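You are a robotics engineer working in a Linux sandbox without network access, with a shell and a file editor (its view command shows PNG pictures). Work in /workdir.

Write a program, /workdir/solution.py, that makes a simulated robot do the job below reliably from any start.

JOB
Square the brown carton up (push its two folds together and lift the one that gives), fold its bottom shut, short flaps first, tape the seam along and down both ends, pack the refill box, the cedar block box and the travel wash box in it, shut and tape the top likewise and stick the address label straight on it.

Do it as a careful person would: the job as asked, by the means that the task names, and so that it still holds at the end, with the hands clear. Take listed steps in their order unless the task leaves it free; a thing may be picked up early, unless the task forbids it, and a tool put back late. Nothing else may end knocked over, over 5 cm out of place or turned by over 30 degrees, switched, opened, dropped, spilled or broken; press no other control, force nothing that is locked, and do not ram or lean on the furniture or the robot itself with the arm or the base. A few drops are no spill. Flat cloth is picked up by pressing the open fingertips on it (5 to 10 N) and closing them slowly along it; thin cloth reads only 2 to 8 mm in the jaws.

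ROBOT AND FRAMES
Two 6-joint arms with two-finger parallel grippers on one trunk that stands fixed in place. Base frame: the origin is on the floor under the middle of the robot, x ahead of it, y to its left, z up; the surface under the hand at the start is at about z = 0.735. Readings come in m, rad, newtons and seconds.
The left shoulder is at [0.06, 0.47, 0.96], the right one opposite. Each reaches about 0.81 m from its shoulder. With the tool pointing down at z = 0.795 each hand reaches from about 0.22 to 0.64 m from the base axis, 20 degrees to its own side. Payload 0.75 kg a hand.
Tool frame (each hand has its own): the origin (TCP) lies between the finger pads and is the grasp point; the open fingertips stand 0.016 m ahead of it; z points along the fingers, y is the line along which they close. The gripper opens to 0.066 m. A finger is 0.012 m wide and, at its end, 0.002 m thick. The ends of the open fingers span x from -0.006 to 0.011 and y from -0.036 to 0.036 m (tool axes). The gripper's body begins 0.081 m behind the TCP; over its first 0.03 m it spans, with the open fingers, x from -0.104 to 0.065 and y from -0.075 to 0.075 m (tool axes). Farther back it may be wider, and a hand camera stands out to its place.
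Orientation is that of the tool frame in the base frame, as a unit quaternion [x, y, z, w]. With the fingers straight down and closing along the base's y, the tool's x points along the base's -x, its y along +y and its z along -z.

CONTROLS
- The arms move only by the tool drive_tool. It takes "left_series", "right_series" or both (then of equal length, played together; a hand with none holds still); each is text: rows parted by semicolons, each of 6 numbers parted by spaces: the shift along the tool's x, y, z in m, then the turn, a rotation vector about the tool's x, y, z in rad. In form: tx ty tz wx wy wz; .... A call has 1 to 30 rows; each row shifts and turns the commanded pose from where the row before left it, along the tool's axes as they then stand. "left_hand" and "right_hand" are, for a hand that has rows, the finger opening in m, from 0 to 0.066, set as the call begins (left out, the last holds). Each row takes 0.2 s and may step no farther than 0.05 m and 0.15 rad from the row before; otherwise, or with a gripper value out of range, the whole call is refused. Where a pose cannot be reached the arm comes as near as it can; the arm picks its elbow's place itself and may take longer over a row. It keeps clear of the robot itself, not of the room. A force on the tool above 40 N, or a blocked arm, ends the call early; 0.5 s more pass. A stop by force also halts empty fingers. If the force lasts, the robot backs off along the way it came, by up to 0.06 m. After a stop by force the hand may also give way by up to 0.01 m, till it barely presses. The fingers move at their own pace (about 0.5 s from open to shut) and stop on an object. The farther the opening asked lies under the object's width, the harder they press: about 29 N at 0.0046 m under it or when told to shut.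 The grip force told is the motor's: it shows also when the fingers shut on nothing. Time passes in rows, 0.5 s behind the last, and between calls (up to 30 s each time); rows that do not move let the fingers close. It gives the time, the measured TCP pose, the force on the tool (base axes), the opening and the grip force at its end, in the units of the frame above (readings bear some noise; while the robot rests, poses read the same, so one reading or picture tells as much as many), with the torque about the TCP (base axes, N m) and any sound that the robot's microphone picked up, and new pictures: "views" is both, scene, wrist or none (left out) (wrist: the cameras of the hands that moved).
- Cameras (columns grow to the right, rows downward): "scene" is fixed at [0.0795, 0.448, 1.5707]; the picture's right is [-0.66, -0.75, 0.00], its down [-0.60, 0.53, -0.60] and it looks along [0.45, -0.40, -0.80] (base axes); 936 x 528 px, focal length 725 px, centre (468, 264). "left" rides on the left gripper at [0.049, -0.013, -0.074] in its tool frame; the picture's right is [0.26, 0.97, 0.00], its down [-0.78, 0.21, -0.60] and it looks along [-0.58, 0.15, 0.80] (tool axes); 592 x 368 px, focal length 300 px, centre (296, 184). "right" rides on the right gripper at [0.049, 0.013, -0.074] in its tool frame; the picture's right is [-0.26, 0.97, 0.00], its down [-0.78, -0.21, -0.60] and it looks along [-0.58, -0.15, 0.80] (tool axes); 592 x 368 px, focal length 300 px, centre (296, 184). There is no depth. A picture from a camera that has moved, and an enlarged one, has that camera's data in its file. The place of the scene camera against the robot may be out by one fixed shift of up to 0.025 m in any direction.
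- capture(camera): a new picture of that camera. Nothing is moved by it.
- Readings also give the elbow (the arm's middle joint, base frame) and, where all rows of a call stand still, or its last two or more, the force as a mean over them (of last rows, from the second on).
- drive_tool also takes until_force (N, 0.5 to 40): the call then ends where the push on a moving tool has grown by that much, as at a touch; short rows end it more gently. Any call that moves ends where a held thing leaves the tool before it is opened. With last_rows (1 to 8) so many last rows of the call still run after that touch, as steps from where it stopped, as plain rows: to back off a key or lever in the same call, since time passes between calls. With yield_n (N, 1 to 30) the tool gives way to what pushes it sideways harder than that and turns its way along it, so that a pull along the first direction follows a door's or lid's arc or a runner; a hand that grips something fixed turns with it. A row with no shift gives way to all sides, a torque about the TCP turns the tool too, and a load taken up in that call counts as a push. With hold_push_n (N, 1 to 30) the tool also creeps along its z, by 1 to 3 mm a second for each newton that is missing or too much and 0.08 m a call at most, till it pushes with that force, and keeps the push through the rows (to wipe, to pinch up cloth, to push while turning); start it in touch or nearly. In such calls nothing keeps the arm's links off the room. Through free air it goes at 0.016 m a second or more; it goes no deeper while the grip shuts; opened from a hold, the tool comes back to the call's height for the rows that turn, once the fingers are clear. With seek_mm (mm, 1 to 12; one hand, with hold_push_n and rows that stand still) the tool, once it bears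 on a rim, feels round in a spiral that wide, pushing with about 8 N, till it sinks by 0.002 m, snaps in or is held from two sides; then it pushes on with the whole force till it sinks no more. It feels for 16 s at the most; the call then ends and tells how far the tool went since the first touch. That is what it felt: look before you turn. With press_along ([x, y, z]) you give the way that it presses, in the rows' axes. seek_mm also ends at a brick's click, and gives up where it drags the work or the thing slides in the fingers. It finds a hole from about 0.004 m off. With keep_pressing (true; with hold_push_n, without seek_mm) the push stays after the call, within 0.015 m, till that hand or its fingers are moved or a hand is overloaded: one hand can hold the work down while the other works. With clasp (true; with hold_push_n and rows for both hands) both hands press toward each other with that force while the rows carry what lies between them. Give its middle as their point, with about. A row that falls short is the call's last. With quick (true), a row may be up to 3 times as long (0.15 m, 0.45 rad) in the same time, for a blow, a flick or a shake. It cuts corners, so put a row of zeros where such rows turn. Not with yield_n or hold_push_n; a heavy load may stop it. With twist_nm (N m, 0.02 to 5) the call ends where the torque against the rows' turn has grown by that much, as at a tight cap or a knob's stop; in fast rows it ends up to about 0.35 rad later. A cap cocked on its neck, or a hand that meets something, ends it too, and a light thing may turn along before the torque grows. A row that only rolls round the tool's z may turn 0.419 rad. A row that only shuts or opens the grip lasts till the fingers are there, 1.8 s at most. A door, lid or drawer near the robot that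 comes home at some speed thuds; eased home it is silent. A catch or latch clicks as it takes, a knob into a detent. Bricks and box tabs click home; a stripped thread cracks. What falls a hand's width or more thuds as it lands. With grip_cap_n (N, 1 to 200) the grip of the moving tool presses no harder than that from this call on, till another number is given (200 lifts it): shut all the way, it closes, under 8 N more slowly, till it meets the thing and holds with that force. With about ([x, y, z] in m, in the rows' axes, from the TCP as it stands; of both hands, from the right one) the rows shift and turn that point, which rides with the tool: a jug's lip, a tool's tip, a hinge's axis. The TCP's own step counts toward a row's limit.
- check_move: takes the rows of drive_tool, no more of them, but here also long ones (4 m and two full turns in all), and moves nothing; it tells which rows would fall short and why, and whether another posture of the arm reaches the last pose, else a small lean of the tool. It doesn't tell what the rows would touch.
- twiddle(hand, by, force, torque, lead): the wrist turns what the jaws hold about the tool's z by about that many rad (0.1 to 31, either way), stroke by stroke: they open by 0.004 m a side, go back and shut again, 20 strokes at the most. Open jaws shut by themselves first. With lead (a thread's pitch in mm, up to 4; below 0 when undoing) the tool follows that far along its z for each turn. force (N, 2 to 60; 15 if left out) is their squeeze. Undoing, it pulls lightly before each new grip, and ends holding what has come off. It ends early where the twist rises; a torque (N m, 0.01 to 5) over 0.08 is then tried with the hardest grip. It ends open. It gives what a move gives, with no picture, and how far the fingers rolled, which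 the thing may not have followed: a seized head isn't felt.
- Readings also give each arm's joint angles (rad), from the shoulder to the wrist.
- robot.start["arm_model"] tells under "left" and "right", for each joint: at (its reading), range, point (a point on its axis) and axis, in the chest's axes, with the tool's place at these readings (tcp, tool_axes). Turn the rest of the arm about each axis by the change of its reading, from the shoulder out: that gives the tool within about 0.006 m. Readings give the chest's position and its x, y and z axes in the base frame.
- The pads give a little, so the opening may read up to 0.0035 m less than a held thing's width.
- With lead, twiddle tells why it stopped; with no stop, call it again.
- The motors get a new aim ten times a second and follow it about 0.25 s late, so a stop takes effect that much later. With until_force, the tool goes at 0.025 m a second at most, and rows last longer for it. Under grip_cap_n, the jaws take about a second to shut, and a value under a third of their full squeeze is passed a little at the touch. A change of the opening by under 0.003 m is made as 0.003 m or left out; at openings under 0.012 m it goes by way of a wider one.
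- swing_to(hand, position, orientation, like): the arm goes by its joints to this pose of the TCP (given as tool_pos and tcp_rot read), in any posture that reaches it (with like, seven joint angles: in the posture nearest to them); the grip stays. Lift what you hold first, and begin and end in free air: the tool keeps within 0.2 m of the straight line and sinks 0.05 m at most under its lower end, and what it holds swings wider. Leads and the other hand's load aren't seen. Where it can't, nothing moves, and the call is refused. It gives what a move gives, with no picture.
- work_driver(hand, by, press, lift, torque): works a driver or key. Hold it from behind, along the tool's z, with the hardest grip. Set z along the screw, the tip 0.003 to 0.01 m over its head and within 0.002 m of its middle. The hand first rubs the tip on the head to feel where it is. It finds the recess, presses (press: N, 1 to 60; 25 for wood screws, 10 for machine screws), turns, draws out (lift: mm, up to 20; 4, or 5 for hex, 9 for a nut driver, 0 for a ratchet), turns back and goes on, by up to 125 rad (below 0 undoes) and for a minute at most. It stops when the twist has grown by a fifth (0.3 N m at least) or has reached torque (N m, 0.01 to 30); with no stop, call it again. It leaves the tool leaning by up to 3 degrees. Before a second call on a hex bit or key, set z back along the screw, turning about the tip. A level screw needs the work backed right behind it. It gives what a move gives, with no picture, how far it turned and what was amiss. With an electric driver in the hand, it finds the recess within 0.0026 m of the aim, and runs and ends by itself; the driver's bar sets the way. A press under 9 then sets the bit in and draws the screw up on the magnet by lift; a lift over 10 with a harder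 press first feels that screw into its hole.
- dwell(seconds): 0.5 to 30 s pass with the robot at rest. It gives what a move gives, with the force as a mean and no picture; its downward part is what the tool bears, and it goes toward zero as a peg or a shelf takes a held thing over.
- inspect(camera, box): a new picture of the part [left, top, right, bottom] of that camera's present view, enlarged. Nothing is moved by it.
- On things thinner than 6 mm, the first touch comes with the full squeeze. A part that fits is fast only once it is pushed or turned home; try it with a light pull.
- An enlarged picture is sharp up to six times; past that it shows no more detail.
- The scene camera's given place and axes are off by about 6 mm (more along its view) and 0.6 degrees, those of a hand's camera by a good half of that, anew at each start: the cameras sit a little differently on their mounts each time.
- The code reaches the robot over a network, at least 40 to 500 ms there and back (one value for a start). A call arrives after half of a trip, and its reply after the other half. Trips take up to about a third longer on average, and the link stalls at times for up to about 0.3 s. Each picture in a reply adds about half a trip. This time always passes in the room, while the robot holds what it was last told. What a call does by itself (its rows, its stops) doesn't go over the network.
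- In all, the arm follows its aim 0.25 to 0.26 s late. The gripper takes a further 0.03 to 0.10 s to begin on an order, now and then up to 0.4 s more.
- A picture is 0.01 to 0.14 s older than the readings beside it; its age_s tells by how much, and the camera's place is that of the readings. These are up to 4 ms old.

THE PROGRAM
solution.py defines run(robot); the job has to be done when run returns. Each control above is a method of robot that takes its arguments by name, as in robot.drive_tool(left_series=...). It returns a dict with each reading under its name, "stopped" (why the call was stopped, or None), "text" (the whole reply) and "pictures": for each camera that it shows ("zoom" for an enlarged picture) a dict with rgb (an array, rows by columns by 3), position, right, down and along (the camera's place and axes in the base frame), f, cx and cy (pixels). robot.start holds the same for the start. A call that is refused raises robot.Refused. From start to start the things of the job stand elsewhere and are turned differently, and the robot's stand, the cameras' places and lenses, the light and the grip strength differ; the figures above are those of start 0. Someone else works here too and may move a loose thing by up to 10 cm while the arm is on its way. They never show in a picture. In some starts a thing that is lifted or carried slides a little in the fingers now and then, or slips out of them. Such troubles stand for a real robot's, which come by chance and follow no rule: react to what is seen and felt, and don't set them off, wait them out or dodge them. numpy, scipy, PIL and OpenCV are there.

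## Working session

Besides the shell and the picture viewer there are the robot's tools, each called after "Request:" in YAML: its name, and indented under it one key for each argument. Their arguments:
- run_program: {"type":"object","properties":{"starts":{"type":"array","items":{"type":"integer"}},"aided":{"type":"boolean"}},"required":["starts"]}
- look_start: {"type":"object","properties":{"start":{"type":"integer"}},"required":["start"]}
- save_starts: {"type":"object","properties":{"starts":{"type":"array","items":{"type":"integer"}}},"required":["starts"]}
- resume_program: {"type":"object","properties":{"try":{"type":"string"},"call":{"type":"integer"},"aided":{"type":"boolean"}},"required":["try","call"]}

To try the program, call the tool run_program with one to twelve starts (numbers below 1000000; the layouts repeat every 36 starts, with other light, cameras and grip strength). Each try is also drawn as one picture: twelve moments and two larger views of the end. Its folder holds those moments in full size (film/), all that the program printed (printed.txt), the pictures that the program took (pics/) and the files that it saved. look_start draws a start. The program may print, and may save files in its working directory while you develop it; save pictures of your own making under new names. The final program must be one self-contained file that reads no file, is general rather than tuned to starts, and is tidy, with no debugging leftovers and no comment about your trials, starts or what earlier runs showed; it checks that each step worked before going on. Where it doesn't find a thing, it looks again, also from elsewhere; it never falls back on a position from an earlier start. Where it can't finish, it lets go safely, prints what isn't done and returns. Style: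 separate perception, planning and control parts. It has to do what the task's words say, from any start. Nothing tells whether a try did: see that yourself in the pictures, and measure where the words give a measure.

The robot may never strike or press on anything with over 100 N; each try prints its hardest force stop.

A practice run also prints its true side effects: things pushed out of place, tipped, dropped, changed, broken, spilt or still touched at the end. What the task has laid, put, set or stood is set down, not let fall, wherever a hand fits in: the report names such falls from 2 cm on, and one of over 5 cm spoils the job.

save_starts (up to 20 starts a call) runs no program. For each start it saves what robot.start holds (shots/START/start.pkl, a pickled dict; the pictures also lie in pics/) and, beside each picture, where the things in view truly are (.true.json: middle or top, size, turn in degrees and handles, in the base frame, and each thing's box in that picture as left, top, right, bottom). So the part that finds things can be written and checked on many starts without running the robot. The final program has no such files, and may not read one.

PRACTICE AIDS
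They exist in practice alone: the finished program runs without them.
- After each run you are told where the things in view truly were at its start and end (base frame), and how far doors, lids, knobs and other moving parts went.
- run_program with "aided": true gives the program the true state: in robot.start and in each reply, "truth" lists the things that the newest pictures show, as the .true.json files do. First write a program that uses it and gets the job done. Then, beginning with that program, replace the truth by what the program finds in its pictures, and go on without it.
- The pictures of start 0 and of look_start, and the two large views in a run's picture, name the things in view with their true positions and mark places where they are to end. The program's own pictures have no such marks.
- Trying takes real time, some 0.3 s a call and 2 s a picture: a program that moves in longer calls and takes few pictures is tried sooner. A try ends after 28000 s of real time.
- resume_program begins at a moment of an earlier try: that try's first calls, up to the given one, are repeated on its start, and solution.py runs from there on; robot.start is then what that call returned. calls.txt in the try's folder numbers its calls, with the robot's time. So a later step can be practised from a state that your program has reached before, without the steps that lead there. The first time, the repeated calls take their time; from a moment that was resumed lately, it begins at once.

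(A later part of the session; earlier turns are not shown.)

```bash
cd /workdir && wc -l src/* dev/* && ls runs | tail -5
```

```text
    175 src/a_base.py
    191 src/b_shapes.py
    469 src/c_vision.py
    137 src/d_plan.py
    290 src/e_poses.py
    326 src/f_control.py
    839 src/g_steps.py
     28 src/z_job.py
      0 dev/__pycache__
   2409 dev/core.py
     44 dev/dry.py
     72 dev/fake.py
    264 dev/lib.py
    120 dev/shim.py
    256 dev/steps.py
     18 dev/vis.py
   5638 totalwc: dev/__pycache__: Is a directory
```

```bash
cd /workdir && cat src/a_base.py src/b_shapes.py
```

```text
"""Erects, tapes, packs, shuts and labels a carton with a two-armed robot.

Parts: geometry and kinematics, perception, planning, control, and the job's steps.
Lengths are in m and forces in N. Angles are in rad in the kinematics and the
estimator, and in degrees where a hand pose is described.
"""
import copy
import itertools
import re
from collections import namedtuple

import cv2
import numpy as np
from scipy.spatial.transform import Rotation

# ----------------------------------------------------------------------------
# Geometry and kinematics
# ----------------------------------------------------------------------------
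X, Y, Z = np.eye(3)
NO_FORCE = np.zeros(3)
TABLE = 0.735
HANDS = ("left", "right")
OTHER = {"left": "right", "right": "left"}
MIRROR = {"left": -1, "right": 1}
SHOULDER = {"left": np.array([0.06, 0.47, 0.96]), "right": np.array([0.06, -0.47, 0.96])}
UPPER_ARM, UPPER_ARM_BEND, FOREARM, HAND_LENGTH = 0.3059, 0.1958, 0.3, 0.1997
JOINT_LOW = np.array([-3.054, -1.815, 0.035, -3.054, -1.8326, -3.054])
JOINT_HIGH = np.array([3.054, 1.2217, 3.1067, 3.054, 2.199, 3.054])
FINGERTIP = 0.016
WIDE_OPEN = 0.066
COMPASS = np.array([[np.cos(a), np.sin(a), 0] for a in np.radians(np.arange(0, 360, 2))]).T

Pose = namedtuple("Pose", "p R")


class Failed(Exception):
    """A step did not work."""


class Slipped(Failed):
    """What a hand carried is no longer in it."""


def vec(*values):
    return np.array(values, float)


def unit(v):
    return v / np.linalg.norm(v)


def flat(v):
    return v * vec(1, 1, 0)


def heading(yaw):
    return vec(np.cos(yaw), np.sin(yaw), 0)


def bearing(v):
    return np.arctan2(v[1], v[0])


def wrap(angle, period=2 * np.pi):
    return (angle + period / 2) % period - period / 2


def swing(start, toward, degrees):
    """The unit vector `start`, turned toward the perpendicular one."""
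    return start * np.cos(np.radians(degrees)) + toward * np.sin(np.radians(degrees))


def spin(axis, angle):
    """Rotation about the axis 0, 1 or 2, for one angle or an array of them."""
    i, j = (axis + 1) % 3, (axis + 2) % 3
    out = np.zeros(np.shape(angle) + (3, 3))
    out[..., axis, axis] = 1
    out[..., i, i] = out[..., j, j] = np.cos(angle)
    out[..., j, i] = np.sin(angle)
    out[..., i, j] = -out[..., j, i]
    return out


def turn(rotation_vector):
    return cv2.Rodrigues(np.asarray(rotation_vector, float))[0]


def turn_between(first, second):
    """Rotation vector from one orientation to another, in the first one's axes."""
    return Rotation.from_matrix(first.T @ second).as_rotvec()


def frame(z, x):
    """Orientation with the given z axis and its x axis nearest to the given one."""
    z = unit(z)
    x = unit(x - z * (x @ z))
    return np.column_stack([x, np.cross(z, x), z])


def tips_at(point, orientation):
    """Tool pose that has the middle between the fingertips at the point."""
    return Pose(point - FINGERTIP * orientation[:, 2], orientation)


def shifted(pose, shift):
    return Pose(pose.p + shift, pose.R)


def compose(outer, inner):
    return Pose(outer.p + outer.R @ inner.p, outer.R @ inner.R)


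def footprint_gap(first, second):
    """Distance between two convex sets of points as seen from above; below zero if they overlap."""
    return ((second @ COMPASS).min(0) - (first @ COMPASS).max(0)).max()


def chain(hand, q):
    """Elbow, wrist and tool pose for one set of joint angles or an array of them."""
    q = np.moveaxis(q, -1, 0)
    side = MIRROR[hand]
    waist = spin(2, side * q[0])
    elbow = SHOULDER[hand] + UPPER_ARM * (waist @ spin(1, q[1] + UPPER_ARM_BEND))[..., 2]
    forearm = waist @ spin(1, q[1] + q[2])
    wrist = elbow + FOREARM * forearm[..., 2]
    tool = forearm @ spin(2, side * q[3]) @ spin(1, q[4]) @ spin(2, side * q[5])
    return elbow, wrist, Pose(wrist + HAND_LENGTH * tool[..., 2], tool)


def tool_pose(hand, q):
    return chain(hand, q)[2]


def reach(hand, pose):
    """Distance from the shoulder to the wrist at this tool pose."""
    return np.linalg.norm(pose.p - HAND_LENGTH * pose.R[:, 2] - SHOULDER[hand])


def postures(hand, pose):
    """Joint angles for a pose with the wrist bent either way, stretched out if it is too far."""
    side = MIRROR[hand]
    to_wrist = pose.p - HAND_LENGTH * pose.R[:, 2] - SHOULDER[hand]
    cosine = (to_wrist @ to_wrist - UPPER_ARM ** 2 - FOREARM ** 2) / (2 * UPPER_ARM * FOREARM)
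    bend = np.arccos(np.clip(cosine, -1, 0.9995))
    lean = (np.arctan2(np.hypot(*to_wrist[:2]), to_wrist[2])
            - np.arctan2(FOREARM * np.sin(bend), UPPER_ARM + FOREARM * np.cos(bend)))
    waist = bearing(to_wrist)
    m = (spin(2, waist) @ spin(1, lean + bend)).T @ pose.R
    pitch = np.arccos(np.clip(m[2, 2], -1, 1))
    first, last = np.arctan2(m[1, 2], m[0, 2]), np.arctan2(m[2, 1], -m[2, 0])
    arm = [side * waist, lean - UPPER_ARM_BEND, bend + UPPER_ARM_BEND]
    return [vec(*arm, side * first, pitch, side * last),
            vec(*arm, side * wrap(first + np.pi), -pitch, side * wrap(last + np.pi))]


def nearest_posture(hand, pose, near):
    return min(postures(hand, pose), key=lambda q: np.abs(q - near).sum())


def joint_margin(q):
    return min((q - JOINT_LOW).min(), (JOINT_HIGH - q).min())


def jacobian(hand, q):
    """Shift of the TCP (upper rows) and turn of the tool (lower rows) for each joint."""
    side = MIRROR[hand]
    elbow, wrist, tool = chain(hand, q)
    forearm = spin(2, side * q[0]) @ spin(1, q[1] + q[2])
    across = forearm[:, 1]
    axes = np.array([side * Z, across, across, side * forearm[:, 2],
                     (forearm @ spin(2, side * q[3]))[:, 1], side * tool.R[:, 2]])
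    points = np.array([SHOULDER[hand], SHOULDER[hand], elbow, wrist, wrist, wrist])
    return np.vstack([np.cross(axes, tool.p - points).T, axes.T])


# ----------------------------------------------------------------------------
# Perception: the shapes of the robot and of the things
# ----------------------------------------------------------------------------
CUBE = np.array([[i, j, k] for i in (0, 1) for j in (0, 1) for k in (0, 1)], float)
HALF_LENGTH, HALF_WIDTH, FLAP, CARD, SLOT = 0.11, 0.075, 0.075, 0.003, 0.003
LONG_HINGE, SHORT_HINGE = 0.0655, 0.0615
BOX_SIZES = {"refill box": vec(0.105, 0.046, 0.040),
             "travel wash box": vec(0.090, 0.044, 0.035),
             "cedar block box": vec(0.080, 0.050, 0.030)}
BOX_COLOURS = {"refill box": "green", "travel wash box": "blue", "cedar block box": "red"}
GUN_HEIGHT, LABEL_HEIGHT = 0.029, 0.075
LABEL_SIZE = vec(0.1146, 0.0772, 0)
GUN_ROLLER = vec(0.1415, -0.051, 0)
# The gun in the tool frame, once it has sagged to its stop in the jaws.
GUN_IN_HAND = Pose(vec(0.045, -0.017, 0.036), frame(swing(-Z, X, 49.5), swing(X, Z, 49.5)))
# Places that the tape has to cover, from the middle of the carton's top, each with the way it faces.
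TAPE_SPOTS = ([(vec(-HALF_LENGTH - CARD, 0, -0.028), -X)]
              + [(along * X, Z) for along in np.linspace(-0.095, 0.095, 11)]
              + [(vec(HALF_LENGTH + CARD, 0, -0.028), X)])

# Balls (x, y, z, radius) in the tool frame that cover the gripper's body and its cameras.
HAND_BALLS = np.array([[0, 0, -0.19, 0.045], [0, 0, -0.14, 0.045], [0, 0, -0.1, 0.03],
                       [0, 0.036, -0.098, 0.024], [0, -0.036, -0.098, 0.024],
                       [0, 0.062, -0.098, 0.022], [0, -0.062, -0.098, 0.022],
                       [-0.05, 0, -0.13, 0.028], [-0.085, 0, -0.122, 0.032],
                       [0.049, 0, -0.088, 0.028]])
FINGER_BALLS = np.array([[0.002, 0.002, 0.008, 0.009], [0.002, 0.005, -0.012, 0.014],
                         [0, 0.011, -0.038, 0.02], [0, 0.018, -0.068, 0.024]])


def arm_balls(hand, q, opening, load=()):
    """Centres and radii of balls that cover an arm, for one posture or an array of them."""
    elbow, wrist, tool = chain(hand, q)
    finger = FINGER_BALLS + vec(0, opening / 2, 0, 0)
    local = np.vstack([HAND_BALLS, finger, finger * vec(1, -1, 1, 1), np.reshape(load, (-1, 4))])
    links = [SHOULDER[hand] + (elbow - SHOULDER[hand]) * t for t in (0, 0.25, 0.5, 0.75, 1)]
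    links += [elbow + (wrist - elbow) * t for t in (0.17, 0.33, 0.5, 0.67, 0.83)]
    on_hand = tool.p[..., None, :] + local[:, :3] @ np.swapaxes(tool.R, -1, -2)
    radii = np.r_[0.08, 0.06, 0.06, 0.06, 0.065, 0.055, 0.05, 0.04, 0.04, 0.04, local[:, 3]]
    return np.concatenate([np.stack(links, -2), on_hand], -2), radii


def finger_wedges(opening, margin=0.0):
    """Corners of the two fingers in the tool frame."""
    wedge = np.array([[-0.0013, -0.0005, 0.0154], [0.0084, -0.0005, 0.0154], [0.0084, 0.0015, 0.0154],
                      [-0.023, 0.0051, -0.0485], [0.0219, 0.0271, -0.0485]]) + opening / 2 * Y
    if margin:
        wedge = np.vstack([wedge, [0.035, 0.04 + opening / 2, -0.05], [0.03, opening / 2, -0.05]])
        wedge = (wedge[:, None] + block(np.full(3, 2 * margin))).reshape(-1, 3)
    return [wedge, wedge * vec(1, -1, 1)]


def block(size, centre=NO_FORCE):
    return (CUBE - 0.5) * size + centre


def drum(centre, radius, height, sides=28):
    rim = [radius * heading(a) for a in np.linspace(0, 2 * np.pi, sides, endpoint=False)]
    return centre + np.vstack([rim - height / 2 * Z, rim + height / 2 * Z])


def tube(shear, upper, lower):
    """The carton's walls and flaps about its middle; the flaps go front, far end, back, near end."""
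    across = HALF_WIDTH * heading(shear)
    start = np.array([-HALF_LENGTH * X - across, HALF_LENGTH * X - across,
                      HALF_LENGTH * X + across, -HALF_LENGTH * X + across])
    side = np.roll(start, -1, 0) - start
    along = side / np.linalg.norm(side, axis=1, keepdims=True)
    out = np.column_stack([along[:, 1], -along[:, 0], np.zeros(4)])
    hinge = np.outer([LONG_HINGE, SHORT_HINGE] * 2, Z)
    plates = [(start - hinge, side, 2 * hinge, CARD * out)]
    for way, angles in ((1, upper), (-1, lower)):
        cos, sin = np.cos(angles)[:, None], np.sin(angles)[:, None]
        plates.append((start + way * hinge + SLOT * along, side - 2 * SLOT * along,
                       FLAP * (way * cos * Z - sin * out), CARD * (cos * out + way * sin * Z)))
    plates = np.concatenate(plates, 1)
    return plates[0][:, None] + CUBE @ plates[1:].transpose(1, 0, 2)


def carton_middle(stance):
    """Height of the middle of the standing carton."""
    return LONG_HINGE + (FLAP if stance == "bottom up" else CARD)


class Thing:
    """Something that lies on the table at (x, y, yaw): convex parts of its colour, and other bulk."""

    def __init__(self, name, colour, parts, bulk=()):
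        self.name, self.colour, self.local, self.bulk = name, colour, parts, bulk
        self.pieces = [*parts, *bulk]

    def pose(self, state):
        return Pose(vec(state[0], state[1], TABLE), spin(2, state[2]))

    def shape(self, state):
        return self.local

    def parts(self, state):
        p, rotation = self.pose(state)
        return [p + part @ rotation.T for part in self.shape(state)]

    def corners(self, state):
        p, rotation = self.pose(state)
        return p + np.vstack([*self.shape(state), *self.bulk]) @ rotation.T


class Carton(Thing):
    """State: x, y, yaw, shear, and how far the four upper flaps are folded in."""

    def __init__(self):
        super().__init__("carton", "card", ())
        self.stance = "lying"

    def shape(self, state):
        shear = state[3]
        parts = tube(shear, state[4:], np.full(4, np.pi / 2 if self.stance == "upright" else 0))
        if self.stance == "lying":
            return (parts + HALF_WIDTH * heading(shear) + CARD * Y) @ np.array([X, Z, -Y])
        return parts + carton_middle(self.stance) * Z


class Fingers(Thing):
    """The open fingers in the tool frame. State: the opening."""

    def __init__(self):
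        super().__init__("fingers", "dark", ())

    def parts(self, state):
        return finger_wedges(state[0])


def flat_carton():
    """The faces that show from above, with x toward the right fold, about the lower long wall."""
    faces = ((0.0625, (-0.1107, 0.005), (0.04, 0.011)), (0.138, (-0.107, 0.005), (0.04, 0.011)),
             (0.0655, (0.04, 0.011), (0.261, 0.011)), (0.1413, (0.04, 0.011), (0.258, 0.011)),
             (0.1406, (-0.107, 0.003), (0.04, 0.003)))
    return Thing("flat carton", "card", [np.array([[x, y, z] for x, z in ends for y in (-half, half)])
                                         for half, *ends in faces])


def tape_gun():
    """Roll, handle and the strip of tape, with x toward the roller."""
    size, centre = vec(0.13, 0.021, 0.0327), vec(-0.0875, -0.0166, 0)
    handle = [block(size - 0.007 * (1 - axis), centre) for axis in (X, Y, Z)]
    strip = [[x, y, z] for x, y in ((0.085, 0.031), (0.128, -0.055)) for z in (-0.024, 0.024)]
    parts = [drum(vec(0.0368, 0.0099, 0), 0.0532, 0.049), np.vstack(handle), np.array(strip)]
    bulk = [block(vec(0.024, 0.024, 0.058), GUN_ROLLER), block(vec(0.13, 0.05, 0.058), vec(0.06, -0.02, 0))]
    return Thing("gun", "gun", *([part + GUN_HEIGHT * Z for part in group] for group in (parts, bulk)))


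class HeldGun(Thing):
    """The gun in a hand that stands still. State: how it is shifted and turned in the jaws, in its own axes."""

    SPREAD = vec(0.005, 0.002, 0.004, 0.025, 0.1, 0.035)

    def __init__(self):
        super().__init__("held gun", "gun", [part - GUN_HEIGHT * Z for part in tape_gun().local])
        self.hand = None

    def in_hand(self, state):
        axes = GUN_IN_HAND.R
        return compose(Pose(axes @ state[:3], turn(axes @ state[3:])), GUN_IN_HAND)

    def pose(self, state):
        return compose(self.hand, self.in_hand(state))


def leaflet():
    face = [[x, y, z] for x in (-0.211, 0.211) for y, z in ((-0.095, 0.001), (0.056, 0.262))]
    return Thing("leaflet", "white", [np.array(face)])


def label_on_feeder():
    """With x away from the label's free edge."""
    feeder = block(vec(0.125, 0.12, LABEL_HEIGHT), vec(0.026, 0, LABEL_HEIGHT / 2))
    return Thing("label", "white", [block(LABEL_SIZE, LABEL_HEIGHT * Z)], [feeder])


def label_on_carton():
    return Thing("stuck label", "white", [block(LABEL_SIZE, (2 * carton_middle("upright") + 0.001) * Z)])


class Box(Thing):
    """One of the small boxes, lying flat or on its side."""

    def __init__(self, name, on_side=False):
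        self.size = BOX_SIZES[name][[0, 2, 1] if on_side else [0, 1, 2]]
        seen = self.size - vec(0, 0.001, 0.002)
        super().__init__(name, BOX_COLOURS[name], [block(seen, seen[2] / 2 * Z)])
```

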